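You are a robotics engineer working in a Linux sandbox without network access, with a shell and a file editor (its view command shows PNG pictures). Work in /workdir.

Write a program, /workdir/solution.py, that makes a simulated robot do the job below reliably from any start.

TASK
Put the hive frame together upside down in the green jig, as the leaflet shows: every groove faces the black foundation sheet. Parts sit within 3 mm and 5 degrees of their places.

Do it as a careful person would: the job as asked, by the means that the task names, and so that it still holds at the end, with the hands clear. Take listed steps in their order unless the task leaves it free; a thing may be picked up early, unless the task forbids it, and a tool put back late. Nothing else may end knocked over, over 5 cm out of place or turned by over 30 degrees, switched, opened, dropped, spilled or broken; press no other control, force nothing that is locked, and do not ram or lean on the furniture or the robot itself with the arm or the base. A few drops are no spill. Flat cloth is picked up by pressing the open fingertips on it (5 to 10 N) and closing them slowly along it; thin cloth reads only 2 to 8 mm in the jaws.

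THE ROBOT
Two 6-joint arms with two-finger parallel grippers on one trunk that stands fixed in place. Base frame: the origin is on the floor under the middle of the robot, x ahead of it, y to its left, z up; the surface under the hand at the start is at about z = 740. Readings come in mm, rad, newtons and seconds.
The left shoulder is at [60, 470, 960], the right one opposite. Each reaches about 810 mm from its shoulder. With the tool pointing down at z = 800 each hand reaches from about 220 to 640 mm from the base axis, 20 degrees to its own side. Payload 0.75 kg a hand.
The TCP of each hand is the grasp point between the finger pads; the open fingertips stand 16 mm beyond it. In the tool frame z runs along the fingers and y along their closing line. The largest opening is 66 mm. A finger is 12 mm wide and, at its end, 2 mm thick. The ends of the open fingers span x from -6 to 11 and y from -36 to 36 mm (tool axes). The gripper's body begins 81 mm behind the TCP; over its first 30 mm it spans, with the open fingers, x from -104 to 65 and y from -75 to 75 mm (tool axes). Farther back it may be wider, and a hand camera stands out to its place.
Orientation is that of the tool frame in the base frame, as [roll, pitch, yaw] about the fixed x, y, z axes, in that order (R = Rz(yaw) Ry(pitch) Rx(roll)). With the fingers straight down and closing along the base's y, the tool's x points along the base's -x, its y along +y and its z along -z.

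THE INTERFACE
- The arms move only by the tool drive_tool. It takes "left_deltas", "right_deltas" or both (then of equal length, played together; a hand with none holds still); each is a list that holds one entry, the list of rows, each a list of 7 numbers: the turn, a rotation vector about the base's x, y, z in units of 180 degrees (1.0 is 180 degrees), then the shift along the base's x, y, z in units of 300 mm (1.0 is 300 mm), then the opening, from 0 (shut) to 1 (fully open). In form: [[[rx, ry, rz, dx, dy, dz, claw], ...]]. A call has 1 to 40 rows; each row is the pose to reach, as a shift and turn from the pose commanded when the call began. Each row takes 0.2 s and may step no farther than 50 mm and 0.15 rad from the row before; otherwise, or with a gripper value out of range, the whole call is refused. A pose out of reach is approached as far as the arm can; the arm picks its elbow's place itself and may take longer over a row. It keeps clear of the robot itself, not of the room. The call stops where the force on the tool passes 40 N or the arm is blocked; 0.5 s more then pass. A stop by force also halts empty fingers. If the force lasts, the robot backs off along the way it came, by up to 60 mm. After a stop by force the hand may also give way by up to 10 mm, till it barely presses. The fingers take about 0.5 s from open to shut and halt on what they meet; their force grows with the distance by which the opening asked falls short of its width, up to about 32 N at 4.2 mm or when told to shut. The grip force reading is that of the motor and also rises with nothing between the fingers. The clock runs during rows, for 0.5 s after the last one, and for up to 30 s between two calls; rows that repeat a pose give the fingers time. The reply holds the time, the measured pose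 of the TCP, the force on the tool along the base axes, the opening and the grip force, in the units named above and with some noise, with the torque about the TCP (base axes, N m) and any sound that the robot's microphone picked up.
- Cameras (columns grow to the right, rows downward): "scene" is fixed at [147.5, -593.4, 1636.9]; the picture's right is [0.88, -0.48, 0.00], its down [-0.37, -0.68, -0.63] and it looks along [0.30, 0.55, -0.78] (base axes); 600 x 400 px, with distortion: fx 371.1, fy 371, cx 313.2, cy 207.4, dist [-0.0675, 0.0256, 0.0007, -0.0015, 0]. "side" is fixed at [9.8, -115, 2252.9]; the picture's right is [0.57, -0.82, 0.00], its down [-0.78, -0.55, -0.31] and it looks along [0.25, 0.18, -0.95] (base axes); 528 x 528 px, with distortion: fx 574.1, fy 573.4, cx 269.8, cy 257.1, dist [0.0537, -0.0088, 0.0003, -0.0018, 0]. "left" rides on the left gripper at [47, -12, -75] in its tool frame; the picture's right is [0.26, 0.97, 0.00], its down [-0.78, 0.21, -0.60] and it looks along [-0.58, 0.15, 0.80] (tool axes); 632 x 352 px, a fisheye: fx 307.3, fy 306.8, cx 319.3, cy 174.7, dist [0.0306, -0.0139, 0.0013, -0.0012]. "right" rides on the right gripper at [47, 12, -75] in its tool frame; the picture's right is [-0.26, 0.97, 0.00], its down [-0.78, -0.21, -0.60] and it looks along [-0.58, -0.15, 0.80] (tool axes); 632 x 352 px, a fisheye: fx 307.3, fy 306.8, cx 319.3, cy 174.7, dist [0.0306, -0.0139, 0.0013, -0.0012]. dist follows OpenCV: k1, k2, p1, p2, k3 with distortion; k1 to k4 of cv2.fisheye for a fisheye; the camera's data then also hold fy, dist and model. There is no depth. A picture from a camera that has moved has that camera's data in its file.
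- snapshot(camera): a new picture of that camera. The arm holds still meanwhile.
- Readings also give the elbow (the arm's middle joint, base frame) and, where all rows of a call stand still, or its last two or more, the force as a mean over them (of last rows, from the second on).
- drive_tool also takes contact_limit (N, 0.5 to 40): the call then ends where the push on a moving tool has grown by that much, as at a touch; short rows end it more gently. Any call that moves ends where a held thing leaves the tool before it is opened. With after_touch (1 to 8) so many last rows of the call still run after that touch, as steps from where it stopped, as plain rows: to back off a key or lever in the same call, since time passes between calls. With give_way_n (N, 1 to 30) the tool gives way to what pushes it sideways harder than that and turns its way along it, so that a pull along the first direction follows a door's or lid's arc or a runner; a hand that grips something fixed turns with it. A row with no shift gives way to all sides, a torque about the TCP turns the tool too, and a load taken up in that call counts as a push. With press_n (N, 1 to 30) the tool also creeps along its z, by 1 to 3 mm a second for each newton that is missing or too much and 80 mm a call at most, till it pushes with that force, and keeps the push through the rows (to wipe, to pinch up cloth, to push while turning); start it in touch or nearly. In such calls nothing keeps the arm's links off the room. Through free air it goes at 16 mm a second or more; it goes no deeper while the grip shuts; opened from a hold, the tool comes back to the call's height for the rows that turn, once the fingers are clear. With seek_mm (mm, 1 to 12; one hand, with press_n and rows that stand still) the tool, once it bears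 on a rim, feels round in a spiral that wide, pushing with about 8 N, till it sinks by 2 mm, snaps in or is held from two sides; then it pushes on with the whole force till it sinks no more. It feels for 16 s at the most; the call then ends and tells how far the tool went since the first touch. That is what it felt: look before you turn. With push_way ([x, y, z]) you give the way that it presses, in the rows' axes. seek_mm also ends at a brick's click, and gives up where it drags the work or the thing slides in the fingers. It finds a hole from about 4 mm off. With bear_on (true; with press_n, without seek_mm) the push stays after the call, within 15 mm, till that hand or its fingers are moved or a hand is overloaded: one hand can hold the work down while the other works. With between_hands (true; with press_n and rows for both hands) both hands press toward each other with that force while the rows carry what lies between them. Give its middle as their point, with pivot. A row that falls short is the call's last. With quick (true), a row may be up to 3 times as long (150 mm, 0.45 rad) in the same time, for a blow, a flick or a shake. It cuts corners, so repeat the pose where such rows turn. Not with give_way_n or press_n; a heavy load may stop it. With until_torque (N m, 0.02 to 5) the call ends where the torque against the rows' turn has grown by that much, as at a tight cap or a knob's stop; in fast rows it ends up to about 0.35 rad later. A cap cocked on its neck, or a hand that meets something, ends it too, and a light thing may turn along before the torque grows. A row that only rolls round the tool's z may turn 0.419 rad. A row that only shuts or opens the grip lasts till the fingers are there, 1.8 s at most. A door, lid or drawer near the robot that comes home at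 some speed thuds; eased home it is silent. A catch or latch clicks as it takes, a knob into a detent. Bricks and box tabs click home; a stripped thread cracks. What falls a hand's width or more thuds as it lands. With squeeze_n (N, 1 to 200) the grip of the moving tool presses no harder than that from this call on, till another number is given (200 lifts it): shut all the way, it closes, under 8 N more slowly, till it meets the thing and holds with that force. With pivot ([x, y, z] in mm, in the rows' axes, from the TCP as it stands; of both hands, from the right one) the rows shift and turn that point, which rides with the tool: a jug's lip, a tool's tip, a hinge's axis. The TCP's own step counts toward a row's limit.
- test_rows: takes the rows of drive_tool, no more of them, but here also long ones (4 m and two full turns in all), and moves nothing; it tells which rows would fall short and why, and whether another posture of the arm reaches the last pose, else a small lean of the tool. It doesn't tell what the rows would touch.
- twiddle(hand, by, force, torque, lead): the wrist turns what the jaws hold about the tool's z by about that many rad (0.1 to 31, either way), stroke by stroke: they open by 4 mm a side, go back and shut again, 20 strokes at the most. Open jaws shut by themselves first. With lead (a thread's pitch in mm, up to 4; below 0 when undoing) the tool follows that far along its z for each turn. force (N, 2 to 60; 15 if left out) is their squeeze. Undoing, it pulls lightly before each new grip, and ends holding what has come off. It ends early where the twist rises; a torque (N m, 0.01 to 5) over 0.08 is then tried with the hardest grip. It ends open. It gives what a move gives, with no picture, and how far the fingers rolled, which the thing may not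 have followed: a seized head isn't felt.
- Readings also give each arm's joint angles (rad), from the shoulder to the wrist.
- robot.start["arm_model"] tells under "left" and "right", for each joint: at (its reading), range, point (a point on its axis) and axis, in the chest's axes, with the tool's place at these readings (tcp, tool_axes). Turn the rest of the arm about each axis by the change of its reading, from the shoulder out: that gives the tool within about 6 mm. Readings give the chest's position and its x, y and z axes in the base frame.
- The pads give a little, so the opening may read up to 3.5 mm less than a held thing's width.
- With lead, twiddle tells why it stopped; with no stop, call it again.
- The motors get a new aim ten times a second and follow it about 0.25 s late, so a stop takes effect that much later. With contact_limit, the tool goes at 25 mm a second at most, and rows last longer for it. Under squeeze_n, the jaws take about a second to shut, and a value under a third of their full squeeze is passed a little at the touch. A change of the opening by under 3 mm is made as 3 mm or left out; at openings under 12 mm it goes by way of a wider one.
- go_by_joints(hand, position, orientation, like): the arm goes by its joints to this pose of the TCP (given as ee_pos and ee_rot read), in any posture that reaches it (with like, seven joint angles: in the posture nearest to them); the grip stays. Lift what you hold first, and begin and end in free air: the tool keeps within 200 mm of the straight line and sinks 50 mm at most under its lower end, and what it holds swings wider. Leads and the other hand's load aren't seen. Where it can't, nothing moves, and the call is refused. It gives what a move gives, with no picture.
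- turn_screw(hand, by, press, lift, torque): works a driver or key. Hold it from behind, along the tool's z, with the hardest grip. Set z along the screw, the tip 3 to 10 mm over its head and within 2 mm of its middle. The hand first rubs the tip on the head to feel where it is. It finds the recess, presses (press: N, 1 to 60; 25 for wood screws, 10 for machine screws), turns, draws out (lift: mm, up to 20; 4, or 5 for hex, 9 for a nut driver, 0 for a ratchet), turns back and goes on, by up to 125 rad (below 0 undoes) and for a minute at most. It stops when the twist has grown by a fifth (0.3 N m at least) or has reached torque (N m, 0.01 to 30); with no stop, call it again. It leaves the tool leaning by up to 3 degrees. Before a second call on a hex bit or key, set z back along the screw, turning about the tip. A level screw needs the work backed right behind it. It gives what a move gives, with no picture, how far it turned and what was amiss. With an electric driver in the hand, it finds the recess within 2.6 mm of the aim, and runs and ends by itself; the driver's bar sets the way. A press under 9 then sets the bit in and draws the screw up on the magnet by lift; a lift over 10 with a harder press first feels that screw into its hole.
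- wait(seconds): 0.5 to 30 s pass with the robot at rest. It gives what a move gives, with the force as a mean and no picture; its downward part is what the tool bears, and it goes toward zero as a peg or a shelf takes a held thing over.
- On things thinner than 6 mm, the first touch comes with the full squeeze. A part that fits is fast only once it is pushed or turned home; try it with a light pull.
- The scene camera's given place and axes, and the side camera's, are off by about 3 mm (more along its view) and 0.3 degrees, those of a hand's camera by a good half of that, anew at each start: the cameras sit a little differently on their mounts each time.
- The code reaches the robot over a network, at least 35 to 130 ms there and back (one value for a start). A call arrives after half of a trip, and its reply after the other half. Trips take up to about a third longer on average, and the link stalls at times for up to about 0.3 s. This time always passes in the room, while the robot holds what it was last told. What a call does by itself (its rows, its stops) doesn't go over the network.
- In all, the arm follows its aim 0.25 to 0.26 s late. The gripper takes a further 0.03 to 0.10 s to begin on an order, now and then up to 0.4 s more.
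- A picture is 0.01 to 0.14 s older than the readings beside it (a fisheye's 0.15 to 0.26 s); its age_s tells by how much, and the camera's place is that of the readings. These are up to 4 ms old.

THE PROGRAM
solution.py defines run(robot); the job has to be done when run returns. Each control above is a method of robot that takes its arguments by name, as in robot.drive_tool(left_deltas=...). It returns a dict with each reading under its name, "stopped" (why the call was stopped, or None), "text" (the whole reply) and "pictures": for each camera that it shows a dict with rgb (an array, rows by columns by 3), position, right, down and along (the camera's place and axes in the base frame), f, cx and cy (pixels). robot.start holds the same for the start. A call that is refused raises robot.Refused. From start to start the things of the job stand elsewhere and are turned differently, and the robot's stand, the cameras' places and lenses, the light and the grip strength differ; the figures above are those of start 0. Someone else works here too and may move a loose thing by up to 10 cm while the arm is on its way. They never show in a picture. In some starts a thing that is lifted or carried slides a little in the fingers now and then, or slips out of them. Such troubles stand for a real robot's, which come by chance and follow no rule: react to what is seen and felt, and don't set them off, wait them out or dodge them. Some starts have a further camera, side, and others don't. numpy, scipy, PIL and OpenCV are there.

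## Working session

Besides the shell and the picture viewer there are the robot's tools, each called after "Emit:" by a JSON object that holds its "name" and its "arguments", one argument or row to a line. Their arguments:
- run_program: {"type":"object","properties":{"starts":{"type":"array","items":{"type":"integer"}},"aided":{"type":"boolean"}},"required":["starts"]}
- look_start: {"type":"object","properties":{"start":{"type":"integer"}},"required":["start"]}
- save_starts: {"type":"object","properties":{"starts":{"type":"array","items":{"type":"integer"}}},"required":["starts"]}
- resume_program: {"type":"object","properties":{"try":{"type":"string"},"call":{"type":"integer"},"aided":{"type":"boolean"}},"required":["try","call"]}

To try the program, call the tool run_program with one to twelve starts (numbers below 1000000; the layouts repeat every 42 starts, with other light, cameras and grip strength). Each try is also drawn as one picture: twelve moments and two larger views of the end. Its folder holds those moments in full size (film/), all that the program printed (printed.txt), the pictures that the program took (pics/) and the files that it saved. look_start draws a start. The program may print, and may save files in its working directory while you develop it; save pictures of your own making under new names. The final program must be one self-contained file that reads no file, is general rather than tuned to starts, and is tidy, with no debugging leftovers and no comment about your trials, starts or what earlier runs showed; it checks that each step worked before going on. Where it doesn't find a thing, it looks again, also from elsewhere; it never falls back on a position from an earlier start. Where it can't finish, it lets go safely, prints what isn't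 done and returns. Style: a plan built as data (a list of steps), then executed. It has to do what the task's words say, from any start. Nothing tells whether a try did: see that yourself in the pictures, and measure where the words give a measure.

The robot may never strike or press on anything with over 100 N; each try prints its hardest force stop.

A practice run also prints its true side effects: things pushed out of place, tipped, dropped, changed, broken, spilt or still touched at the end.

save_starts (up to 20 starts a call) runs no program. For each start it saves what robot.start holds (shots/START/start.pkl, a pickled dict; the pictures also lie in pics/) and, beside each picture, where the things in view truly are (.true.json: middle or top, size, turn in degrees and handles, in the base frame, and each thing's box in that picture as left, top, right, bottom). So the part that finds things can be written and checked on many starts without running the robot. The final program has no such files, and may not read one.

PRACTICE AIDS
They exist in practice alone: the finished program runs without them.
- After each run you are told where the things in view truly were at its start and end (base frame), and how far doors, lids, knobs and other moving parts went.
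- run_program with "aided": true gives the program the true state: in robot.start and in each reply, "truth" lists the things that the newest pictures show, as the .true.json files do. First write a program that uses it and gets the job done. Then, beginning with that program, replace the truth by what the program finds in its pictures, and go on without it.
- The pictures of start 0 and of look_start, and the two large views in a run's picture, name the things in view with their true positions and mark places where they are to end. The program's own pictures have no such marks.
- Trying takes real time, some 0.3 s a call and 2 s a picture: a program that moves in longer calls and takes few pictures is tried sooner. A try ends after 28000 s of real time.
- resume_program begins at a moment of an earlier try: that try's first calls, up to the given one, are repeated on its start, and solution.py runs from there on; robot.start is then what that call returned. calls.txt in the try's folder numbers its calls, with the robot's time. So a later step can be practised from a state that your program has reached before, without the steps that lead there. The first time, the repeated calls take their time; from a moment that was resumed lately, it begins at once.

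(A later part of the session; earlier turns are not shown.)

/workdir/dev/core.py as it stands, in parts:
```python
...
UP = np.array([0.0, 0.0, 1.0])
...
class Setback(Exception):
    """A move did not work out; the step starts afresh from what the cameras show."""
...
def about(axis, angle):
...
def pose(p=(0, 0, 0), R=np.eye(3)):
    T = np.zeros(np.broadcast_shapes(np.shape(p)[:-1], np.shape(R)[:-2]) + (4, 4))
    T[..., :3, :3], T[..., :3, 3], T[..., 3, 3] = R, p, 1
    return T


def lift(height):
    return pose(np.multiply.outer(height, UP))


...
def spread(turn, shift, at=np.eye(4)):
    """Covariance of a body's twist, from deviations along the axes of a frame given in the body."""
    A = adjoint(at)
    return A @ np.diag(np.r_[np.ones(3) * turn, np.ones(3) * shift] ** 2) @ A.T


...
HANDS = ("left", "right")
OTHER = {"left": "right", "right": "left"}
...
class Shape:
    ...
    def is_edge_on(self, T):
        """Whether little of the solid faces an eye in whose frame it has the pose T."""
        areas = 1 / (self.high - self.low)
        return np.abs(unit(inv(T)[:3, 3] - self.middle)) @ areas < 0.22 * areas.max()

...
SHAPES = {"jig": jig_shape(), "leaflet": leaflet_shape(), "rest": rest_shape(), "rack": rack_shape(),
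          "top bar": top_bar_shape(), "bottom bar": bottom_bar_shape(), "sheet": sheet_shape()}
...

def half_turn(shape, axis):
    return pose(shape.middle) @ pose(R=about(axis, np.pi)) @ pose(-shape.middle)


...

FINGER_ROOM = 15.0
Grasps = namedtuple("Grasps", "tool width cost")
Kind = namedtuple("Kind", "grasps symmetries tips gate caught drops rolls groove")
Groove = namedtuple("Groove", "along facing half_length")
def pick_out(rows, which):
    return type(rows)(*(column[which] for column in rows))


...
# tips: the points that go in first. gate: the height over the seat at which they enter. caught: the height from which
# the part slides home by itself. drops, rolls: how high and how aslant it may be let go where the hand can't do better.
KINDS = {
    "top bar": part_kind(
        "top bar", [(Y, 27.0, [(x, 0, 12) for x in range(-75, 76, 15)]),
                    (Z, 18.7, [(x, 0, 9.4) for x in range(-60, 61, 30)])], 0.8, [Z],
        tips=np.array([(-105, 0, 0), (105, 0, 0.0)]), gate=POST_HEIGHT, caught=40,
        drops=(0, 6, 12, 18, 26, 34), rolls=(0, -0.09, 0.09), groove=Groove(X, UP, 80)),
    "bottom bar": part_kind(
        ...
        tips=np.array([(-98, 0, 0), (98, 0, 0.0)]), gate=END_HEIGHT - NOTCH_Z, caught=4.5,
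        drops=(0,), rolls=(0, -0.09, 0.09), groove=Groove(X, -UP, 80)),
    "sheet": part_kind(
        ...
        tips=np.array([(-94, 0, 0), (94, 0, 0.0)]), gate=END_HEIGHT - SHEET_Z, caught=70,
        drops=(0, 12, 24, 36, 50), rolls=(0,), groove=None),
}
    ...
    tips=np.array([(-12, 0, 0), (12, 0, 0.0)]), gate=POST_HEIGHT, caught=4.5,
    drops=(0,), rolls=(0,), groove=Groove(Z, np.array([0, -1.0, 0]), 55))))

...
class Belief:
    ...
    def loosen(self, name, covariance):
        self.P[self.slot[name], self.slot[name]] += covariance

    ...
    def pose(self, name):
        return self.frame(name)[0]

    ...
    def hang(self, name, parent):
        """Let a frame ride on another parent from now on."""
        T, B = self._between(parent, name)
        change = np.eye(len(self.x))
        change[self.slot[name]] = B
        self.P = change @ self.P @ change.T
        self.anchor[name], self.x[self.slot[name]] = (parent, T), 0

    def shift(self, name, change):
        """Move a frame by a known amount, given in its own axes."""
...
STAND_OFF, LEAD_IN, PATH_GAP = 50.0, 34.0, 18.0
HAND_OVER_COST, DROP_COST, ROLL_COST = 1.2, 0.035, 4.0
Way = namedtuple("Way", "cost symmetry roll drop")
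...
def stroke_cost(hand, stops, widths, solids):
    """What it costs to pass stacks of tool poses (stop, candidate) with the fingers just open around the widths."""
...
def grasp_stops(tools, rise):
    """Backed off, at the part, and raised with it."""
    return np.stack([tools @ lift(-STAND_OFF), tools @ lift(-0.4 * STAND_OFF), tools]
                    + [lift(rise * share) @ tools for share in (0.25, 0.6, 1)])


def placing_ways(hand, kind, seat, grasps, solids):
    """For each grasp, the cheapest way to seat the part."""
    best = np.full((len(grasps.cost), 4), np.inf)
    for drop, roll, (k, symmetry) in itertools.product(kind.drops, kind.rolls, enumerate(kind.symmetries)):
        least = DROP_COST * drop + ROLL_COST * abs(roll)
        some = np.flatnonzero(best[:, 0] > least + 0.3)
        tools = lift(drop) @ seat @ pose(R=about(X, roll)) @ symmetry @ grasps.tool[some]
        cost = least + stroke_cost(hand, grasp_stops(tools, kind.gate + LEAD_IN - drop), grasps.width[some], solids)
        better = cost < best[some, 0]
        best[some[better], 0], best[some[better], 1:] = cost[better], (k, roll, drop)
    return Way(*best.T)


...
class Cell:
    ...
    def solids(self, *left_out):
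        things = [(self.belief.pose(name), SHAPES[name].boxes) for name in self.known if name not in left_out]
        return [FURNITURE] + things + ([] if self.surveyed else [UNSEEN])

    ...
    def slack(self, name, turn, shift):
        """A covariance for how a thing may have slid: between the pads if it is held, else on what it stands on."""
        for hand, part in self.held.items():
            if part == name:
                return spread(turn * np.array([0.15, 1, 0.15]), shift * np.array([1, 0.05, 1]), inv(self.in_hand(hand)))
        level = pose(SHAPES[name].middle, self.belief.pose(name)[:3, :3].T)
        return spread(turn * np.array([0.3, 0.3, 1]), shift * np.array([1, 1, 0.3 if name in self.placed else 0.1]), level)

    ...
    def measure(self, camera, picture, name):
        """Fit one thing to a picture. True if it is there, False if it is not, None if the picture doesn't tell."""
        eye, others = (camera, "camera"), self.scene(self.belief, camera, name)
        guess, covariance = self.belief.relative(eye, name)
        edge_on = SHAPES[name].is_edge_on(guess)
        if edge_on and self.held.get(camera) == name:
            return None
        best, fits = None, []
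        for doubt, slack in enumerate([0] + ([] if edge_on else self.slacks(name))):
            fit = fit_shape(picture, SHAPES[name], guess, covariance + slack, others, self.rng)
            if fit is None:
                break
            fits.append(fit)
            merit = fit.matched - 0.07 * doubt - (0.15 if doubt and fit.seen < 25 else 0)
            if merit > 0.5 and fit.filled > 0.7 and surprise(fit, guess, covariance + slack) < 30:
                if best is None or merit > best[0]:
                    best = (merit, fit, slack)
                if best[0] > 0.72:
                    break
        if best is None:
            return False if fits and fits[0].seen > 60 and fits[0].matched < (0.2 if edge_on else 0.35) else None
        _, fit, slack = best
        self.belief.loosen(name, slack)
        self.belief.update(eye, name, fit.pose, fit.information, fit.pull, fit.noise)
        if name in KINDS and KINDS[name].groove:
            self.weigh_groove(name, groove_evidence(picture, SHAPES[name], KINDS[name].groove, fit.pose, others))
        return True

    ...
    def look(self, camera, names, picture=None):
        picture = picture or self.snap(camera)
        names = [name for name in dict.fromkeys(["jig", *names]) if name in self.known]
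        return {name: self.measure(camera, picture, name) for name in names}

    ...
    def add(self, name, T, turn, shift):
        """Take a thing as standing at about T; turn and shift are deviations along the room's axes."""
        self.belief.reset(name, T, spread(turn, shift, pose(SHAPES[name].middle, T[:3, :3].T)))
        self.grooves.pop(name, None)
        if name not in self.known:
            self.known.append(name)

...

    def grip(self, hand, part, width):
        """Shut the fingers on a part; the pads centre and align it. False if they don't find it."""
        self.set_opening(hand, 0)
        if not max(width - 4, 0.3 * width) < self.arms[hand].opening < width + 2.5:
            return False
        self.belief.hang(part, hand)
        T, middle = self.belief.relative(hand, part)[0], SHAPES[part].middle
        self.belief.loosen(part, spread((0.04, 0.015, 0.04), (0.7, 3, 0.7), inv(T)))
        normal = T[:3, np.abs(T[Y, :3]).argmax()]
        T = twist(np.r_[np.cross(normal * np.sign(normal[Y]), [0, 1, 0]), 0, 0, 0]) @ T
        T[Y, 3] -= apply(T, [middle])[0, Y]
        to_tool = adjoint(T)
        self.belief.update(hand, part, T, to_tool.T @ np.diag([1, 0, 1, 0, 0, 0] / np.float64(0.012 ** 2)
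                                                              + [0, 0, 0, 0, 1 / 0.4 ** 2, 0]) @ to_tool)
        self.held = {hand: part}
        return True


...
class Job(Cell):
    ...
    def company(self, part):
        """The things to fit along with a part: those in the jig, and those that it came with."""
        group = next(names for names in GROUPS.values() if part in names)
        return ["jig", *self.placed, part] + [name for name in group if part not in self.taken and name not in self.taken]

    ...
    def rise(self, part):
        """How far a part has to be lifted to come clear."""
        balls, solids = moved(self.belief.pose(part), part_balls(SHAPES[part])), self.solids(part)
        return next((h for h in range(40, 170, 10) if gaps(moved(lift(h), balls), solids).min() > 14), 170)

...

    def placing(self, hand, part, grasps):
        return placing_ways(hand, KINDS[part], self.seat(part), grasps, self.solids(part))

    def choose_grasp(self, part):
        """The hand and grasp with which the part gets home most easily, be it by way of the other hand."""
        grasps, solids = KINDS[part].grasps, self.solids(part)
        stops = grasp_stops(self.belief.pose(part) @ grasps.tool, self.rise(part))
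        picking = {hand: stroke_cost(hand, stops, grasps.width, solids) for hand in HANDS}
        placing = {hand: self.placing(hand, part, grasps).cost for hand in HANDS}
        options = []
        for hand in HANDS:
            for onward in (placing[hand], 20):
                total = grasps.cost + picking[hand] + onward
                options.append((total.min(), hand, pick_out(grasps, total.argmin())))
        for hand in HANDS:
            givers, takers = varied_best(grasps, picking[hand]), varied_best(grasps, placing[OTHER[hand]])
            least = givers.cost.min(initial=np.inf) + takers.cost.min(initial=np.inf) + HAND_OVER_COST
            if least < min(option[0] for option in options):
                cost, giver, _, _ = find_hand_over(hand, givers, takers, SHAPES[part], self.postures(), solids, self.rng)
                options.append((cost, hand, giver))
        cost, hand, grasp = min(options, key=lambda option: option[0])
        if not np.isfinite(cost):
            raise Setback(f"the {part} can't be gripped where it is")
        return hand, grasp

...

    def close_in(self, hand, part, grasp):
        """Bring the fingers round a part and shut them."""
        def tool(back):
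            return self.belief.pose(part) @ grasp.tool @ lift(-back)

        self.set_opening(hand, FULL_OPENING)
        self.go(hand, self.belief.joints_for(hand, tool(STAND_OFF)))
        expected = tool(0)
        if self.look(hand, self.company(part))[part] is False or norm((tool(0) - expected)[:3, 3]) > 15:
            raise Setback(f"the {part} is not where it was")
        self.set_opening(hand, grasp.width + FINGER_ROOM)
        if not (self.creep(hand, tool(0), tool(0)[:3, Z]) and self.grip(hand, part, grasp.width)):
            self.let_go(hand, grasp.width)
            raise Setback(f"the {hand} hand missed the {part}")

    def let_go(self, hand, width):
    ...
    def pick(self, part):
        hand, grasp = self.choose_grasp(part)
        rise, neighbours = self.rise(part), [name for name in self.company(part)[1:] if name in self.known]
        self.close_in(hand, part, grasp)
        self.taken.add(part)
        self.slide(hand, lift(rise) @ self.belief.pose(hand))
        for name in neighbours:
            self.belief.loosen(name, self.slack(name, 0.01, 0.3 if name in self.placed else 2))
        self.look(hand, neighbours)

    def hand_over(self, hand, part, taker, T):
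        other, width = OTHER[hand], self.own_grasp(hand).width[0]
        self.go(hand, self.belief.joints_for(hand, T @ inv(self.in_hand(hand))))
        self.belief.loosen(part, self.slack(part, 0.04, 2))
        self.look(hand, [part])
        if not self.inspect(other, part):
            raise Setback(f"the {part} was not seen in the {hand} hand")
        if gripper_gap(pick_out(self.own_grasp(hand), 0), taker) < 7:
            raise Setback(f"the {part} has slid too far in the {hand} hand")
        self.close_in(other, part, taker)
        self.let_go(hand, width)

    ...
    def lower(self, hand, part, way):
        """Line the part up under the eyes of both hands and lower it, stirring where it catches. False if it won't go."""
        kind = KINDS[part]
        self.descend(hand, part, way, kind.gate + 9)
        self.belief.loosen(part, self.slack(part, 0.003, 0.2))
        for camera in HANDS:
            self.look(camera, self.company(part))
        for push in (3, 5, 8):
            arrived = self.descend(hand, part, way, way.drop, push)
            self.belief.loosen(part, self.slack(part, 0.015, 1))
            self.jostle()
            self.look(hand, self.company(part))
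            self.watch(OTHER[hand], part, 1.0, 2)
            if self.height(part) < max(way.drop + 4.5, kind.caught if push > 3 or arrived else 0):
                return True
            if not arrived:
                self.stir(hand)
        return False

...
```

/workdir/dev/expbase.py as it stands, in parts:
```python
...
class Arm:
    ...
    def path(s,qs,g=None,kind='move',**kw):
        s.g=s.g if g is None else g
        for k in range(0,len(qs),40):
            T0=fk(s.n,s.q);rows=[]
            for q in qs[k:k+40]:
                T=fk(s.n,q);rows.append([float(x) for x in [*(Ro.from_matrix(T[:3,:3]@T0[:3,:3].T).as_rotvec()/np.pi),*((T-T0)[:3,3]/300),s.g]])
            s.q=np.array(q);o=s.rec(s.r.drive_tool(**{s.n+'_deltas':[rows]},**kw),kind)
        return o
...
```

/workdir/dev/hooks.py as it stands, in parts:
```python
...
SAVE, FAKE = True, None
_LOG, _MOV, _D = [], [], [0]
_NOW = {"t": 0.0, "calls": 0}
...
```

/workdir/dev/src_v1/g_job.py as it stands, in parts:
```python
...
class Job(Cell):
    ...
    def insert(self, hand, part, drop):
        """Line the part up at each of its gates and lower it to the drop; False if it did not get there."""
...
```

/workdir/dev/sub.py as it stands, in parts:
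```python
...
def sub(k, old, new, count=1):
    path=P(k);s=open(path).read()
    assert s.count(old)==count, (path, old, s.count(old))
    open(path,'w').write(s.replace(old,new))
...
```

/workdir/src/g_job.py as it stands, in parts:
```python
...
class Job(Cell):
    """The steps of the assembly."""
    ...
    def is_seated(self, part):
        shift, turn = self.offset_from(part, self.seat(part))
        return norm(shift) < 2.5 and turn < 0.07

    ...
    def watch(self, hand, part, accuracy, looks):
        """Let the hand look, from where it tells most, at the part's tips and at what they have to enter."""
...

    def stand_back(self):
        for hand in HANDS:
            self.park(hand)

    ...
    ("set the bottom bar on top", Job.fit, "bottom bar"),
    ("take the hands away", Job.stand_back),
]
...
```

```bash
cd /workdir; cat dev/hooks.py build.sh dev/brief.sh; cat dev/fake.py
```

```text
# ===== development hooks =====
import pickle as _pk, time as _tm, copy as _cp, traceback as _tb
SAVE, FAKE = True, None
_LOG, _MOV, _D = [], [], [0]
_NOW = {"t": 0.0, "calls": 0}
np.set_printoptions(precision=2, suppress=True, linewidth=200)
def _say(*a): print(f"[{_NOW['t']:6.1f} c{_NOW['calls']}]" + "  " * _D[0], *a)
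def _brief(v):
    if isinstance(v, Grasps): return f"G(p={v.tool[..., :3, 3].round(0)} z={v.tool[..., :3, 2].round(1)} x={v.tool[..., :3, 0].round(1)} w={v.width} c={v.cost:.2f})"
    if isinstance(v, np.ndarray) and v.shape == (4, 4): return f"T{v[:3, 3].round(1)}"
    if isinstance(v, Way): return "Way(c=%.2f s=%.0f roll=%.2f drop=%.0f)" % v
    if isinstance(v, float): return f"{v:.1f}"
    if isinstance(v, tuple): return "(" + ", ".join(_brief(x) for x in v) + ")"
    if isinstance(v, (list, dict, Picture)) and len(str(v)) > 80: return type(v).__name__
    return str(v)
def _trace(cls, name):
    if not hasattr(cls, name): return
    f = getattr(cls, name)
    def g(self, *a, **k):
        _say(name, *[_brief(x) for x in a]); _D[0] += 1; t = _tm.process_time()
        try: r = f(self, *a, **k)
        finally: _D[0] -= 1
        if r is not None or name.startswith("choose"): _say(f"  {name} ->", _brief(r), f"({_tm.process_time() - t:.1f}s cpu)")
        return r
    setattr(cls, name, g)
_seated = Job.is_seated
def _seated2(self, part):
    s, t = self.offset_from(part, self.seat(part)); r = _seated(self, part)
    if norm(s) < 60: _say("seated?", part, r, s.round(1), "%.1f deg" % np.degrees(t))
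    return r
Job.is_seated = _seated2
for _n in TRACED if "TRACED" in globals() else "find_group inspect locate choose_grasp choose_hand_over close_in let_go hand_over watch lower put park grip rediscover set_down stir height give_up".split(): _trace(Job, _n)
_snap = Cell.snap
def _snap2(self, camera):
    real = self.robot.snapshot
    p = _snap(self, camera)
    return p
_develop = Cell.develop
def _develop2(self, camera, data):
    p = _develop(self, camera, data); p.id = len(_LOG)
    _LOG.append(dict(cam=camera, data=dict(data), t=_NOW["t"], call=_NOW["calls"], balls=p.balls, grey=p.grey, fits=[], known=list(self.known), held=dict(self.held),
                     before={n: self.belief.relative((camera, "camera"), n) for n in self.known}, eye=self.belief.pose((camera, "camera")), joints=dict(self.belief.joints)))
    return p
Cell.develop = _develop2
_fit_shape = fit_shape
_FITS = []
def fit_shape(picture, shape, guess, covariance, others, rng):
    f = _fit_shape(picture, shape, guess, covariance, others, rng)
    _FITS.append(None if f is None else (f, surprise(f, guess, covariance)))
    return f
_measure = Cell.measure
def _measure2(self, camera, picture, name, *a, **k):
    _FITS.clear(); before = self.belief.relative((camera, "camera"), name)[0]
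    r = _measure(self, camera, picture, name, *a, **k)
    after = self.belief.relative((camera, "camera"), name)[0]
    _LOG[picture.id]["fits"].append((name, r, list(_FITS)))
    _LOG[picture.id]["after"] = {n: self.belief.relative((camera, "camera"), n)[0] for n in self.known}
    if any(_FITS):
        m = [SHAPES[name].middle]
        _say(f"  #{picture.id} {camera} {name}: {r}", " | ".join(f"n{f.seen:.0f} m{f.matched:.2f} f{f.filled:.2f} s{s:.0f}" for f, s in filter(None, _FITS)),
             "moved", (apply(after, m) - apply(before, m))[0].round(1), f"g{self.grooves.get(name, 0):.1f}" if name in self.grooves else "")
    return r
Cell.measure = _measure2
_creep = Cell.creep
def _off(self, hand, T, point): return ((self.belief.pose(hand) - T) @ np.r_[point, 1])[:3]
def _creep2(self, hand, T, onward, point=np.zeros(3), *a, **k):
    c = _NOW["calls"]; _TR.clear(); _TR.append((T, point))
    try: r = _creep(self, hand, T, onward, point, *a, **k)
    finally: tr = _TR[1:]; _TR.clear()
    _say("creep", hand, r, "q3 %.2f" % self.belief.joints[hand][2], "turn", np.degrees(untwist(self.belief.pose(hand) @ inv(T))[:3]).round(1), " ".join(tr[-14:]))
    return r
Cell.creep = _creep2
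_TR = []
_follow = Cell.follow
def _follow2(self, hand, *a, **k):
    r = _follow(self, hand, *a, **k)
    if _TR: _TR.append("(%.1f %.1f %.0f)" % tuple(_off(self, hand, *_TR[0])))
    return r
Cell.follow = _follow2
class _Spy:
    def __init__(self, robot): self._r = robot; self.start = robot.start; self.Refused = robot.Refused
    def __getattr__(self, name):
        f = getattr(self._r, name)
        def g(**k):
            o = f(**k); _NOW["calls"] += 1; _NOW["t"] = o.get("t", _NOW["t"])
            if name != "snapshot":
                _MOV.append(dict(name=name, args=k, call=_NOW["calls"], read={a: b for a, b in o.items() if a != "pictures"}))
                x = [l for l in o["text"].split("\n") if l and not any(l.startswith(p) for p in ("t:", "left_", "right_", "chest", "right joints", "left joints"))]
                if x or o["stopped"]: _say("** ", name, list(k), x, o["stopped"])
            elif o.get("truth"): _MOV.append(dict(name=name, call=_NOW["calls"], truth=o["truth"]))
            return o
        return g
_init = Cell.__init__
def _init2(self, robot):
    global JOB
    JOB = self; _init(self, robot)
Cell.__init__ = _init2
_run = run
def run(robot):
    _LOG.clear(); _MOV.clear(); _NOW.update(t=0.0, calls=0)
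    try: _run(_Spy(robot))
    except Exception: print(_tb.format_exc())
    finally:
        b = JOB.belief
        for n in JOB.known: print("END", n, apply(b.pose(n), [SHAPES[n].middle])[0].round(1), apply(b.relative("jig", n)[0], [SHAPES[n].middle])[0].round(1) if "jig" in JOB.known else "")
        for h in HANDS: print("END", h, np.degrees(b.x[b.slot[h, "offset"]]).round(2), np.degrees(b.x[b.slot[h, "sag"]]).round(2))
        if SAVE:
            for e in _LOG: e["fits"] = [(n, r, [None if f is None else (tuple(f[0]), f[1]) for f in fs]) for n, r, fs in e["fits"]]
            _pk.dump(_LOG, open("log.pkl", "wb")); _pk.dump(_MOV, open("mov.pkl", "wb"))
#!/bin/bash
# build.sh [dev files...]: solution.py from src (+ optional dev hooks)
cd /workdir; cat src/[a-g]_*.py > dev/core.py; cat dev/core.py "$@" > solution.py
#!/bin/bash
# brief.sh run_start [width]
grep -v "#" /workdir/runs/$1/printed.txt | grep -vE "^END|(watch|inspect|grip|lower|is_seated|find_group) ->.*True|-> None|choose_hand_over [lr]|choose_grasp [tebs]|find_group|  grip " | sed -E 's/ +/ /g' | cut -c1-${2:-200}
"""Offline stand-in robot (kinematics + simple rendering), for bug hunting only."""
import sys, pickle, json, time, os
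sys.path.insert(0,'/workdir/dev')
import numpy as np, cv2
import core as C
from core import *
class Refused(Exception): pass
def layout(n):
    th={}
    for cam in ('scene','side','left','right'):
        f=f'/workdir/shots/{n}/pics/000_{cam}.true.json'
        if os.path.exists(f):
            for t in json.load(open(f))['things']: th[t['name']]=t
    jx,jy,_=pickle.load(open('/workdir/dev/jigs.pkl','rb'))[n]
    P={}
    def grp(g,x,y,yaw):
        for name,l in GROUPS[g].items(): P[name]=pose((x,y,740),about(Z,np.radians(yaw)))@l
    grp('jig',540 if jx<565 else 590,jy,90)
    def via(g,t,dy): grp(g,*(np.array(t['centre'][:2])+(about(Z,np.radians(t['yaw']))@[0,-dy,0])[:2]),t['yaw'])
    if 'frame bottom bar' in th: via('rest',th['frame bottom bar'],30)
    else: grp('rest',520,-330,-90)
    via('rack',th['foundation sheet'],35)
    rng=np.random.default_rng(n)
    t=th.get('hive frame leaflet') or dict(centre=[P['jig'][0,3]+rng.uniform(165,250),jy+rng.uniform(-100,100)],yaw=rng.uniform(-95,-83));c=np.array(t['centre'][:2])+(about(Z,np.radians(t['yaw']))@[0,-96,0])[:2];grp('leaflet',*c,t['yaw'])
    return P
COL=np.array([(50,130,50),(135,80,45),(215,195,150),(38,36,38),(235,230,225)],float)
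class Fake:
    Refused=Refused
    def __init__(s,n,seed=0,render=True):
        s.rng=np.random.default_rng(seed+n);s.P=layout(n);s.t=0;s.npic=0;s.ncall=0
        st=pickle.load(open(f'/workdir/shots/{n}/start.pkl','rb'));s.data=st['pictures']
        s.q={h:inverse(h,tool_reading(st,h)) for h in HANDS};s.cmd={h:forward(h,s.q[h]) for h in HANDS}
        s.off={h:s.rng.normal(size=6)*[.015,.012,.015,.025,.025,.025] for h in HANDS}
        s.open={h:66. for h in HANDS};s.hold={};s.rays={}
        s.mount={h:inv(tool_reading(st,h))@camera_pose(s.data[h]) for h in HANDS}
        s.camerr={c:twist(s.rng.normal(size=6)*([.003]*3+[1.2]*3 if c in HANDS else [.004]*3+[3]*3)) for c in s.data}
        s.start=s.reply();s.start['pictures']={c:s.pic(c) for c in s.data};s.worst={}
    def tool(s,h): return forward(h,s.q[h]+s.off[h])
    def reply(s,text='',stopped=None):
        o=dict(t=s.t,text=text,stopped=stopped,pictures={})
        for h in HANDS:
            T=forward(h,s.q[h]);o[h+'_ee_pos']=np.round(T[:3,3],1).tolist();o[h+'_ee_rot']=np.round(Rotation.from_matrix(T[:3,:3]).as_euler('xyz'),3).tolist()
            o[h+'_opening']=s.open[h];o[h+'_wrist_force']=[0,0,0];o[h+'_finger_force']=0;o[h+'_moment']=[0,0,0]
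        return o
    def pic(s,c):
        d=dict(s.data[c]);L=Lens(d)
        if c in HANDS:
            R=forward(c,s.q[c])@s.mount[c];T=s.tool(c)@s.mount[c]@s.camerr[c]
            d.update(position=np.round(R[:3,3],1).tolist(),right=np.round(R[:3,0],3).tolist(),down=np.round(R[:3,1],3).tolist(),along=np.round(R[:3,2],3).tolist())
        else: T=camera_pose(d)@s.camerr[c]
        if c not in s.rays: s.rays[c]=L.rays(L.pixels(1).reshape(-1,2).astype(float))
        rays=s.rays[c];dep,col,nor,idx=cast([(SHAPES[n],inv(T)@p) for n,p in s.P.items()],rays)
        im=np.tile([105.,100,100],(len(rays),1));hit=col>=0
        sh=0.75+0.25*(nor@T[:3,:3].T@unit(np.array([-.5,.3,.8])));im[hit]=(COL[col]*sh[:,None])[hit]
        for k,(n,p) in enumerate(s.P.items()):
            if n in KINDS and KINDS[n].groove:
                m=idx==k;loc=apply(inv(p)@T,rays[m]*dep[m,None]);g=KINDS[n].groove;ac=np.cross(np.eye(3)[g.along],g.facing)
                im[np.flatnonzero(m)[(np.abs(loc@ac)<2.9)&((loc-SHAPES[n].middle)@g.facing>-1)]]*=.75
        balls=moved(inv(T),np.vstack([moved(s.tool(h),finger_balls(s.open[h])) if h==c else arm_balls(h,s.q[h]+s.off[h],gripper_balls(s.open[h])) for h in HANDS]))
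        rf=rays.astype(np.float32)
        for b in balls:
            if b[2]<-b[3]: continue
            al=rf@b[:3].astype(np.float32);m=(al>0)&(al*al>b[:3]@b[:3]-b[3]**2)&(al-b[3]<dep);im[m]=30
        im=cv2.GaussianBlur(im.reshape(*L.size[::-1],3),(0,0),.7)+s.rng.normal(size=(*L.size[::-1],3))*2
        d['rgb']=np.clip(im,0,255).astype(np.uint8);return d
    def snapshot(s,camera):
        s.npic+=1;s.t+=.2;return dict(pictures={camera:s.pic(camera)},text='',stopped=None)
    def step(s,h,T):
        c=inverse(h,T);c=c+Arm.SAG*gravity_lever(h,c)*1.1+s.rng.normal(size=6)*[.0004,.0004,.0004,.001,.001,.001]
        s.q[h]=np.clip(s.q[h],c-Arm.PLAY*1.1,c+Arm.PLAY*1.1)
        if h in s.hold and len(s.hold)==1: n,L=s.hold[h];s.P[n]=s.tool(h)@L
        heldn=[v[0] for v in s.hold.values()]
        b=arm_balls(h,s.q[h]+s.off[h],gripper_balls(s.open[h]))
        for n,sol in [('furn',FURNITURE)]+[(n,(p,SHAPES[n].boxes)) for n,p in s.P.items()]:
            if n in heldn and s.open[h]<45 and h in s.hold or n==getattr(s,'justlet',None): continue
            g=gaps(b,[sol]).min()
            if g<0 and g<s.worst.get((h,n),0)-1: s.worst[h,n]=g;print(f'   !! {h} arm in {n} {g:.1f}')
        o=OTHER[h];g=ball_gaps(b,arm_balls(o,s.q[o]+s.off[o],gripper_balls(s.open[o]))).min()
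        if g<2: print(f'   !! arms touch {g:.1f}')
        if h in s.hold:
            n=s.hold[h][0];pts=apply(s.P[n],SHAPES[n].points[::3])
            for m,p in s.P.items():
                if m==n: continue
                loc=apply(inv(p),pts);loc=loc[box_distance(loc,np.array([SHAPES[m].low,SHAPES[m].high]))<0]
                if len(loc):
                    g=min((loc@pl[:,:3].T+pl[:,3]).max(1).min() for pl in SHAPES[m].planes)
                    if g<-.8 and g<s.worst.get((n,m),0)-.5: s.worst[n,m]=g;print(f'   !! {n} in {m} {g:.1f}')
    def jaws(s,h,w):
        if w<s.open[h] and h not in s.hold and w<1:
            s.open[h]=0
            for n in KINDS:
                L=inv(s.tool(h))@s.P[n];p=apply(L,SHAPES[n].grid(3));m=(np.abs(p[:,0]-2)<7)&(p[:,2]<16)&(p[:,2]>-20)&(np.abs(p[:,1])<33)
                if m.any():
                    k=np.abs(L[1,:3]).argmax();nr=L[:3,k]*np.sign(L[1,k]);c=p[m].mean(0)
                    print(f'   grip {h} {n}: off {c[1]:.1f} mm, tilt {np.degrees(np.arccos(nr[1])):.1f}')
                    L=pose(c*[1,0,1])@twist(np.r_[np.cross(nr,[0,1,0]),0,0,0])@pose(-c)@L
                    s.hold[h]=(n,L);s.open[h]=(28.4 if n in END_BARS and k==0 else (SHAPES[n].high-SHAPES[n].low)[k])-.6;break
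        elif h in s.hold:
            if w>s.open[h]:
                n,_=s.hold.pop(h);s.open[h]=w
                if not s.hold:
                    L=inv(s.P['jig'])@s.P[n];mid=apply(L,[SHAPES[n].middle])[0]
                    z={'top bar':0,'sheet':SHEET_Z,'bottom bar':NOTCH_Z}.get(n,0)+SHAPES[n].middle[2]
                    print(f'   let go {n} at',mid.round(1),'drop',round(mid[2]-z,1),'tilt',np.degrees(np.arccos(min(1,abs(L[2,2])))).round(1))
                    s.P[n]=lift(z-mid[2])@s.P[n]
        else: s.open[h]=w
    def drive_tool(s,left_deltas=None,right_deltas=None,**kw):
        s.ncall+=1
        for h,d in (('left',left_deltas),('right',right_deltas)):
            if d is None: continue
            rows=np.array(d[0]);assert 1<=len(rows)<=40;T0=s.cmd[h];prev=T0
            Ts=[pose(T0[:3,3]+r[3:6]*300,Rotation.from_rotvec(r[:3]*np.pi).as_matrix()@T0[:3,:3]) for r in rows]
            for T,r in zip(Ts,rows):
                x=untwist(inv(prev)@T);prev=T
                if norm(x[:3])>.15 or norm(x[3:])>50 or not 0<=r[6]<=1: raise Refused(f'step {x}')
            for T,r in zip(Ts,rows):
                s.jaws(h,r[6]*66);s.step(h,T);s.cmd[h]=T;s.t+=.2
        s.t+=.6;return s.reply()
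    def go_by_joints(s,hand,position,orientation,like=None):
        s.cmd[hand]=pose(position,Rotation.from_euler('xyz',orientation).as_matrix());s.step(hand,s.cmd[hand]);s.t+=1;return s.reply()
    def wait(s,seconds): s.t+=seconds;return s.reply()
if __name__=='__main__':
    exec(open('/workdir/dev/hooks.py').read(),C.__dict__)
    for n in map(int,sys.argv[1:]):
        print('=== start',n);r=Fake(n);t=time.time();C.FAKE=r;C.SAVE=False
        C.run(r);print(f'start {n}: sim {r.t:.0f}s pics {r.npic} calls {r.ncall} cpu {time.time()-t:.0f}s')
```

```bash
cd /workdir; cat dev/sub.py; cat > /tmp/e.py <<'EOF'
import sys; sys.path.insert(0,'/workdir/dev')
from sub import *
sub('b','''def half_turn(shape, axis):
    return pose(shape.middle) @ pose(R=about(axis, np.pi)) @ pose(-shape.middle)
''','''def turned(shape, axis, angle=np.pi):
    """A turn of a part about its middle."""
    return pose(shape.middle) @ pose(R=about(axis, angle)) @ pose(-shape.middle)
''')
sub('b','"grasps symmetries tips gate caught drops rolls groove"','"grasps symmetries tips gate caught drops rolls skews groove"')
sub('b','''# the part slides home by itself. drops, rolls: how high and how aslant it may be let go where the hand can't do better.
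''','''# the part slides home by itself. drops, rolls: how high and how aslant it may be let go where the hand can't do better.
# skews: how aslant the fingers may take it.
''')
sub('b','rolls=(0, -0.09, 0.09), groove=Groove(X, UP, 80))','rolls=(0, -0.09, 0.09), skews=BAR_SKEWS, groove=Groove(X, UP, 80))')
sub('b','rolls=(0, -0.09, 0.09), groove=Groove(X, -UP, 80))','rolls=(0, -0.05, 0.05), skews=BAR_SKEWS, groove=Groove(X, -UP, 80))')
sub('b','rolls=(0,), groove=None)','rolls=(0,), skews=(0, -0.08, 0.08), groove=None)')
sub('b','rolls=(0,), groove=Groove(Z','rolls=(0,), skews=(0,), groove=Groove(Z')
sub('b','FINGER_ROOM = 15.0\n','FINGER_ROOM = 15.0\nBAR_SKEWS = (0, -0.1, 0.1, -0.2, 0.2, -0.3, 0.3)\n')
sub('e','HAND_OVER_COST, DROP_COST, ROLL_COST = 1.2, 0.035, 4.0','HAND_OVER_COST, DROP_COST, ROLL_COST, SKEW_COST = 1.2, 0.035, 6.0, 9.0')
sub('e','''def placing_ways(hand''','''def picking_ways(hand, part, T, grasps, rise, solids):
    """For each grasp, the least cost of taking the part from the pose T, and the skew that this needs."""
    skews = np.array(KINDS[part].skews)
    costs = np.full((len(skews), len(grasps.cost)), np.inf)
    for k, skew in enumerate(skews):
        least = SKEW_COST * abs(skew)
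        some = np.flatnonzero(costs.min(0) > least + 0.3)
        stops = grasp_stops(T @ turned(SHAPES[part], X, skew) @ grasps.tool[some], rise)
        costs[k, some] = least + stroke_cost(hand, stops, grasps.width[some], solids)
    return costs.min(0), skews[costs.argmin(0)]


def placing_ways(hand''')
sub('g','''        grasps, solids = KINDS[part].grasps, self.solids(part)
        stops = grasp_stops(self.belief.pose(part) @ grasps.tool, self.rise(part))
        picking = {hand: stroke_cost(hand, stops, grasps.width, solids) for hand in HANDS}
''','''        grasps, solids = KINDS[part].grasps, self.solids(part)
        picking = {hand: self.picking(hand, part, grasps)[0] for hand in HANDS}
''')
sub('g','''    def placing(self, hand''','''    def picking(self, hand, part, grasps):
        return picking_ways(hand, part, self.belief.pose(part), grasps, self.rise(part), self.solids(part))

    def placing(self, hand''')
sub('g','''    def close_in(self, hand, part, grasp):
        """Bring the fingers round a part and shut them."""
        def tool(back):
            return self.belief.pose(part) @ grasp.tool @ lift(-back)
''','''    def close_in(self, hand, part, grasp, skew=0.0):
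        """Bring the fingers round a part and shut them."""
        def tool(back):
            return self.belief.pose(part) @ turned(SHAPES[part], X, skew) @ grasp.tool @ lift(-back)
''')
sub('g','''        self.close_in(hand, part, grasp)
        self.taken.add(part)
''','''        self.close_in(hand, part, grasp, self.picking(hand, part, pick_out(grasp, None))[1][0])
        self.taken.add(part)
''')
sub('g','''            raise Setback(f"the {hand} hand missed the {part}")
''','''            raise Setback(f"the {hand} hand missed the {part}")
''')
sub('g','self.grip(hand, part, grasp.width))','self.grip(hand, part, grasp.width, skew))')
sub('f','def grip(self, hand, part, width):','def grip(self, hand, part, width, skew):')
sub('f','''        self.belief.hang(part, hand)
        T, middle''','''        self.belief.shift(part, turned(SHAPES[part], X, skew))
        self.belief.hang(part, hand)
        self.belief.loosen(part, spread(0.2 * abs(skew), 10 * abs(skew)))
        T, middle''')
sub('f','''        edge_on = SHAPES[name].is_edge_on(guess)
        if edge_on and self.held.get(camera) == name:
            return None
        best, fits = None, []
''','''        edge_on, best, fits = SHAPES[name].is_edge_on(guess), None, []
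''')
sub('f','''        names = [name for name in dict.fromkeys(["jig", *names]) if name in self.known]
''','''        names = [name for name in dict.fromkeys(["jig", *names]) if name in self.known and name != self.held.get(camera)]
''')
sub('g','''        self.belief.loosen(part, self.slack(part, 0.04, 2))
        self.look(hand, [part])
''','''        self.belief.loosen(part, self.slack(part, 0.04, 2))
''')
sub('g','''        for camera in HANDS:
            self.look(camera, self.company(part))
        for push''','''        for camera in (hand, OTHER[hand]):
            self.look(camera, self.company(part))
        for push''')
EOF
python3 /tmp/e.py; sed -i 's/half_turn(/turned(/g' src/*.py; grep -n "turned" src/*.py; grep -rn half_turn dev/*.py | grep -v core.py | head
```

```text
import glob
def P(k): return glob.glob(f'/workdir/src/{k}_*.py')[0] if len(k)==1 else k
def sub(k, old, new, count=1):
    path=P(k);s=open(path).read()
    assert s.count(old)==count, (path, old, s.count(old))
    open(path,'w').write(s.replace(old,new))
def between(k, a, b, new):
    """replace from the start of a up to the start of b"""
    path=P(k);s=open(path).read()
    assert s.count(a)==1,(a,s.count(a))
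    i=s.index(a);j=len(s) if b is None else s.index(b,i+1)
    open(path,'w').write(s[:i]+new+s[j:])
src/b_shapes.py:190:def turned(shape, axis, angle=np.pi):
src/b_shapes.py:231:    symmetries = [np.eye(4)] + [turned(SHAPES[name], axis) for axis in symmetry_axes]
src/e_plan.py:96:        stops = grasp_stops(T @ turned(SHAPES[part], X, skew) @ grasps.tool[some], rise)
src/f_robot.py:282:            self.belief.shift(name, turned(SHAPES[name], KINDS[name].groove.along))
src/f_robot.py:348:        self.belief.shift(part, turned(SHAPES[part], X, skew))
src/g_job.py:162:        """How far the part's middle is off the pose T, along the room's axes, and by what angle it is turned."""
src/g_job.py:232:            return self.belief.pose(part) @ turned(SHAPES[part], X, skew) @ grasp.tool @ lift(-back)
src/g_job.py:365:        lying = np.array([T @ turned(shape, axis) for T in lying_poses(shape) for axis in (X, Y, Z)])
dev/last_exp_solution.py:423:def half_turn(shape, axis):
dev/last_exp_solution.py:462:    symmetries = [np.eye(4)] + [half_turn(SHAPES[name], axis) for axis in symmetry_axes]
dev/last_exp_solution.py:1432:            self.belief.shift(name, half_turn(SHAPES[name], KINDS[name].groove.along))
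```

```bash
cd /workdir; cat > /tmp/e.py <<'EOF'
import sys; sys.path.insert(0,'/workdir/dev')
from sub import *
sub('g','''    def stand_back(self):''','''    def check(self):
        """Make sure that no part has left its seat while the others went in."""
        for part in self.placed:
            if not (any(self.watch(hand, part, 2.0, 2) for hand in HANDS) and self.is_seated(part)):
                raise Setback(f"the {part} was not seen in its seat")

    def stand_back(self):''')
sub('g','''    ("take the hands away"''','''    ("check the frame", Job.check),
    ("take the hands away"''')
H='/workdir/dev/hooks.py'
sub(H,'''def _say(*a): print(f"[{_NOW['t']:6.1f} c{_NOW['calls']}]" + "  " * _D[0], *a)''',
'''import builtins as _bi
_TXT = []
def _note(*a):
    if FAKE: _bi.print(*a)
    else: _TXT.append(" ".join(map(str, a)))
def print(*a):
    if not FAKE: _bi.print(f"[{_NOW['t']:.0f} c{_NOW['calls']}]", *a)
    _note(*a)
def _say(*a): _note(f"[{_NOW['t']:6.1f} c{_NOW['calls']}]" + "  " * _D[0], *a)''')
sub(H,'''for n in JOB.known: print("END"''','''for n in JOB.known: _note("END"''')
sub(H,'''for h in HANDS: print("END"''','''for h in HANDS: _note("END"''')
sub(H,'''_LOG.clear(); _MOV.clear();''','''_LOG.clear(); _MOV.clear(); _TXT.clear();''')
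sub(H,'''        if SAVE:
''','''        if SAVE:
            open("trace.txt", "w").write("\\n".join(_TXT) + "\\n")
''')
sub(H,'''height give_up"''','''height give_up check"''')
EOF
python3 /tmp/e.py; sed -i 's/printed.txt/trace.txt/' dev/brief.sh; grep -l printed.txt dev/*; ./build.sh dev/hooks.py; cd dev; (OMP_NUM_THREADS=1 timeout 500 python3 fake.py 4 > /tmp/f4.txt 2>&1 &); OMP_NUM_THREADS=1 timeout 500 python3 fake.py 12 > /tmp/f12.txt 2>&1; sleep 20; for n in 4 12; do grep -E "^[a-zA-Z=]|!!|grip|let go|close_in|seated" /tmp/f$n.txt | grep -v "^END" | cut -c1-200; done
```

```text
=== start 4
[  38.2 c23] close_in right top bar G(p=[35. -0. 18.] z=[-0.6  0.  -0.8] x=[ 0.8  0.  -0.6] w=27.0 c=0.66) 0.0
[  60.6 c35]   grip right top bar 27.0 0.0
   grip right top bar: off -0.1 mm, tilt 0.1
[  62.0 c36]     grip -> True (0.0s cpu)
[  76.8 c41]   close_in left top bar G(p=[-20.  -0.  18.] z=[ 0.6  0.  -0.8] x=[0.8 0.  0.6] w=27.0 c=0.64)
[  98.6 c52]     grip left top bar 27.0 0.0
   grip left top bar: off -0.1 mm, tilt 0.2
[ 100.0 c53]       grip -> True (0.0s cpu)
   let go top bar at [ 0.2  0.5 21.4] drop 12.1 tilt 0.2
[ 177.8 c91] seated? top bar True [-0.4  0.3 -0.3] 0.1 deg
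[ 186.2 c94] close_in left end bar A G(p=[ -1.  -0. 108.] z=[ 0.5  0.  -0.9] x=[-0.9  0.  -0.5] w=9.6 c=0.03) 0
[ 208.2 c106]   grip left end bar A 9.6 0
   grip left end bar A: off -0.2 mm, tilt 0.2
[ 209.6 c107]     grip -> True (0.0s cpu)
   let go end bar A at [97.5  0.4 80.1] drop 0.6 tilt 0.2
[ 277.6 c147] seated? end bar A True [ 0.2 -0.3  0. ] 0.4 deg
[ 284.0 c150] close_in left end bar B G(p=[ 2. -0. 91.] z=[-0.9  0.  -0.5] x=[-0.5  0.   0.9] w=9.6 c=0.00) 0
[ 308.4 c162]   grip left end bar B 9.6 0
   grip left end bar B: off 0.3 mm, tilt 0.2
[ 309.8 c163]     grip -> True (0.0s cpu)
   let go end bar B at [-98.3   0.2  80.2] drop 0.7 tilt 0.2
[ 378.4 c204] seated? end bar B True [ 0.1 -0.4 -0.1] 0.4 deg
[ 388.4 c207] close_in left sheet G(p=[ 47.  -0. 129.] z=[-0.9  0.  -0.5] x=[-0.5  0.   0.9] w=3.0 c=0.59) 0.0
[ 410.0 c218]   grip left sheet 3.0 0.0
   grip left sheet: off -0.2 mm, tilt 0.1
[ 411.4 c219]     grip -> True (0.0s cpu)
   let go sheet at [ -0.3   0.1 107.2] drop 24.2 tilt 0.2
[ 517.8 c273] seated? sheet True [0.  0.1 0.2] 0.2 deg
[ 523.2 c275] close_in right bottom bar G(p=[16. -0. 13.] z=[-0.2  0.  -1. ] x=[-1.   0.   0.2] w=25.2 c=3.10) 0.2
[ 541.6 c286]   grip right bottom bar 25.2 0.2
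   grip right bottom bar: off -0.3 mm, tilt 11.3
   !! bottom bar in rest -2.2
[ 543.0 c287]     grip -> True (0.0s cpu)
[ 553.4 c293]   close_in left bottom bar G(p=[-37.  -0.   9.] z=[ 0.9  0.  -0.5] x=[-0.5  0.  -0.9] w=25.2 c=0.31)
[ 575.4 c304]     grip left bottom bar 25.2 0.0
   grip left bottom bar: off 0.0 mm, tilt 0.1
[ 576.8 c305]       grip -> True (0.0s cpu)
   let go bottom bar at [ -0.4   0.5 154.5] drop 0.2 tilt 0.0
[ 633.2 c339] seated? bottom bar True [-0.7 -0.3  0.5] 0.4 deg
[ 638.6 c342] seated? top bar True [-0.4 -0.  -0.4] 0.2 deg
[ 641.4 c344] seated? end bar A True [ 0.2 -0.2  0. ] 0.1 deg
[ 648.0 c346] seated? end bar B True [ 0.1 -0.5 -0.1] 0.2 deg
[ 655.0 c348] seated? sheet True [0.1 0.4 0.1] 0.2 deg
[ 659.4 c350] seated? bottom bar True [-0.5 -0.2  0.2] 0.1 deg
The frame is together.
start 4: sim 667s pics 100 calls 250 cpu 137s
=== start 12
[  38.2 c22] close_in right top bar G(p=[36. -0. 17.] z=[-0.8  0.  -0.6] x=[-0.6  0.   0.8] w=27.0 c=0.35) 0.0
[  64.2 c34]   grip right top bar 27.0 0.0
   grip right top bar: off 0.2 mm, tilt 0.2
[  65.6 c35]     grip -> True (0.0s cpu)
   let go top bar at [-0.  -0.1 43.5] drop 34.1 tilt 0.2
[ 122.6 c69] seated? top bar True [ 0.1 -0.  -0.1] 0.4 deg
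[ 127.8 c71] close_in left end bar A G(p=[ -1.  -0. 108.] z=[ 0.3  0.  -0.9] x=[-0.9  0.  -0.3] w=9.6 c=0.03) 0
[ 151.2 c83]   grip left end bar A 9.6 0
   grip left end bar A: off -0.2 mm, tilt 0.2
[ 152.6 c84]     grip -> True (0.0s cpu)
   let go end bar A at [97.2  0.  80.1] drop 0.6 tilt 0.1
[ 244.0 c129] seated? end bar A True [-0.1 -0.4 -0.2] 0.1 deg
[ 248.6 c132] close_in left end bar B G(p=[ -0.  -1. 142.] z=[ 0.   0.3 -0.9] x=[ 0.  -0.9 -0.3] w=28.4 c=0.15) 0
[ 266.4 c143]   grip left end bar B 28.4 0
   grip left end bar B: off -0.3 mm, tilt 1.0
[ 267.8 c144]     grip -> True (0.0s cpu)
   !! end bar B in rack -1.1
   !! end bar B in rack -1.7
[ 286.8 c150]   close_in right end bar B G(p=[-0.  2. 80.] z=[ 0.  -1.  -0.2] x=[ 0.   0.2 -1. ] w=28.4 c=0.02)
[ 308.0 c161]     grip right end bar B 28.4 0.0
   grip right end bar B: off 0.2 mm, tilt 0.1
[ 309.4 c162]       grip -> True (0.0s cpu)
   let go end bar B at [-97.8  -0.2  79. ] drop -0.5 tilt 0.1
[ 382.0 c205] seated? end bar B True [0.2 0.1 0.1] 0.1 deg
[ 387.4 c207] close_in left sheet G(p=[ 28.  -0. 133.] z=[-0.8  0.  -0.6] x=[ 0.6  0.  -0.8] w=3.0 c=0.57) 0.1
[ 409.2 c218]   grip left sheet 3.0 0.1
   grip left sheet: off -4.7 mm, tilt 4.4
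[ 410.6 c219]     grip -> True (0.0s cpu)
   !! sheet in rack -2.6
   let go sheet at [ -0.4   0.7 107.6] drop 24.6 tilt 0.1
[ 509.4 c270] seated? sheet True [-0.7 -0.1  0.1] 0.2 deg
[ 513.2 c272] close_in right bottom bar G(p=[50. -0. 11.] z=[-0.6  0.  -0.8] x=[-0.8  0.   0.6] w=25.2 c=0.43) 0.1
[ 538.6 c284]   grip right bottom bar 25.2 0.1
   grip right bottom bar: off -0.3 mm, tilt 5.6
   !! bottom bar in rest -1.1
[ 540.0 c285]     grip -> True (0.0s cpu)
   !! bottom bar in end bar A -0.8
   !! bottom bar in end bar B -1.1
   let go bottom bar at [ -0.4   0.2 153.3] drop -1.0 tilt 3.0
[ 606.8 c323] seated? bottom bar True [-0.3 -0.2 -0.2] 1.9 deg
[ 606.8 c324] seated? top bar True [-0.4  0.3  0.1] 0.5 deg
[ 610.2 c326] seated? end bar A True [ 0.1 -0.6 -0.1] 0.1 deg
[ 615.8 c328] seated? end bar B True [ 0.6 -0.2 -0. ] 0.7 deg
[ 625.6 c335] seated? sheet True [-0.3 -0.   0.1] 0.2 deg
[ 629.0 c337] seated? bottom bar True [-0.3 -0.2 -0.1] 2.5 deg
The frame is together.
start 12: sim 639s pics 103 calls 234 cpu 137sgrep: dev/src_v1: Is a directory
grep: dev/src_v2: Is a directory
```

```bash
cd /workdir/dev; cat reach.py; OMP_NUM_THREADS=1 timeout 550 python3 reach.py 2>&1 | cut -c1-220
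```

```text
import sys;sys.path.insert(0,'/workdir/dev')
from fake import *
np.set_printoptions(precision=2,suppress=True,linewidth=200)
for n in range(32):
    P=layout(n);out=[]
    for part in ('top bar','bottom bar','end bar A','end bar B','sheet'):
        solids=[FURNITURE]+[(T,SHAPES[m].boxes) for m,T in P.items() if m!=part and not (m in END_BARS and part=='sheet') and not (m=='top bar' and part=='bottom bar')and not (m=='end bar A' and part=='end bar B')]
        g=KINDS[part].grasps;r=[]
        for sk in (0,.1,.2,.3) if 'end' not in part else (0,):
            c=np.inf
            for sg in {sk,-sk}:
                m=SHAPES[part].middle;R=pose(m)@pose(R=about(X,sg))@pose(-m)
                stops=grasp_stops(P[part]@R@g.tool,50)
                c=min(c,min((g.cost+stroke_cost(h,stops,g.width,solids)).min() for h in HANDS))
            r.append(f'{c:.1f}')
            if c<0.9: break
        out.append('/'.join(r))
    f=lambda T:f'({T[0,3]:.0f},{T[1,3]:.0f},{np.degrees(np.arctan2(T[1,0],T[0,0])):.0f})'
    print(n,'jig',f(P['jig']),'rest',f(P['rest']),'rack',f(P['rack']),out,flush=True)
0 jig (540,-24,90) rest (484,-326,-102) rack (554,243,-106) ['0.0', '0.2', '0.0', '0.0', '0.8']
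1 jig (540,-70,90) rest (417,-301,-60) rack (572,242,-60) ['0.0', '0.2', '0.0', '0.0', '0.4']
2 jig (540,-64,90) rest (528,-335,-118) rack (445,254,-115) ['0.0', '0.2', '0.0', '0.0', '0.4']
3 jig (540,28,90) rest (560,-266,-125) rack (491,287,-80) ['0.0', '0.2', '0.0', '0.0', '0.4']
4 jig (590,134,90) rest (599,-207,-70) rack (456,368,-109) ['0.0', 'inf/inf/1.3/0.9', '0.0', '0.0', '0.4']
5 jig (590,-20,90) rest (473,-287,-92) rack (480,238,-60) ['0.0', '0.2', '0.0', '0.0', '0.4']
6 jig (540,-30,90) rest (431,-319,-67) rack (443,245,-63) ['0.0', '0.2', '0.0', '0.0', '0.4']
7 jig (540,88,90) rest (538,-264,-75) rack (527,356,-99) ['0.0', '0.2', '0.0', '0.0', '0.4']
8 jig (540,32,90) rest (425,-279,-95) rack (482,359,-81) ['0.0', '0.2', '0.0', '0.0', '0.4']
9 jig (540,-22,90) rest (499,-360,-100) rack (465,221,-117) ['0.0', '0.2', '0.0', '0.0', '0.4']
10 jig (540,-24,90) rest (472,-292,-85) rack (572,266,-104) ['0.0', '0.2', '0.0', '0.0', '1.3/0.5']
11 jig (540,80,90) rest (546,-219,-117) rack (593,372,-83) ['0.0', '0.2', '0.0', '0.0', '0.4']
12 jig (540,34,90) rest (623,-262,-91) rack (593,340,-111) ['0.0', 'inf/0.7', '0.0', '0.0', '1.3/0.4']
13 jig (540,-70,90) rest (547,-345,-58) rack (532,198,-85) ['0.0', '0.2', '0.0', '0.0', '0.4']
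14 jig (540,24,90) rest (535,-261,-112) rack (508,311,-61) ['0.0', '0.2', '0.0', '0.0', '0.4']
15 jig (540,28,90) rest (521,-288,-92) rack (544,321,-65) ['0.0', '0.2', '0.0', '0.0', '0.4']
16 jig (590,24,90) rest (599,-298,-122) rack (498,272,-127) ['0.0', '0.2', '0.0', '0.0', '0.4']
17 jig (540,30,90) rest (461,-295,-87) rack (490,366,-120) ['0.0', '0.2', '0.0', '0.0', '0.4']
18 jig (590,30,90) rest (503,-298,-74) rack (523,359,-94) ['0.0', '0.2', '0.0', '0.0', '0.4']
19 jig (590,-16,90) rest (513,-356,-59) rack (526,272,-89) ['0.0', '0.2', '0.0', '0.0', '0.4']
20 jig (590,-70,90) rest (600,-398,-69) rack (539,265,-88) ['0.0', '0.2', '0.0', '0.0', '0.4']
21 jig (540,24,90) rest (612,-316,-107) rack (483,310,-77) ['0.0', '0.2', '0.0', '0.0', '0.4']
22 jig (540,-22,90) rest (438,-320,-74) rack (501,292,-114) ['0.0', '0.2', '0.0', '0.0', '0.4']
23 jig (540,30,90) rest (599,-301,-82) rack (465,314,-101) ['0.0', '1.1/0.4', '0.0', '0.0', '0.4']
24 jig (540,124,90) rest (496,-172,-126) rack (457,457,-73) ['0.0', '0.2', '0.0', '0.0', '0.4']
25 jig (540,30,90) rest (440,-259,-74) rack (530,322,-69) ['0.0', '0.2', '0.0', '0.0', '0.4']
26 jig (540,28,90) rest (476,-236,-82) rack (443,355,-114) ['0.0', '0.2', '0.0', '0.0', '0.4']
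27 jig (540,28,90) rest (445,-284,-84) rack (487,341,-53) ['0.0', '0.2', '0.0', '0.0', '0.4']
28 jig (540,30,90) rest (482,-315,-115) rack (410,188,-97) ['0.0', '0.2', '0.0', '0.0', '0.4']
29 jig (540,-52,90) rest (631,-375,-125) rack (483,222,-76) ['0.0', '0.2', '0.0', '0.0', '0.4']
30 jig (540,80,90) rest (441,-154,-113) rack (557,364,-75) ['0.0', '0.2', '0.0', '0.0', '0.4']
31 jig (590,28,90) rest (518,-229,-70) rack (519,301,-126) ['0.0', '0.2', '0.0', '0.0', '0.4']
```

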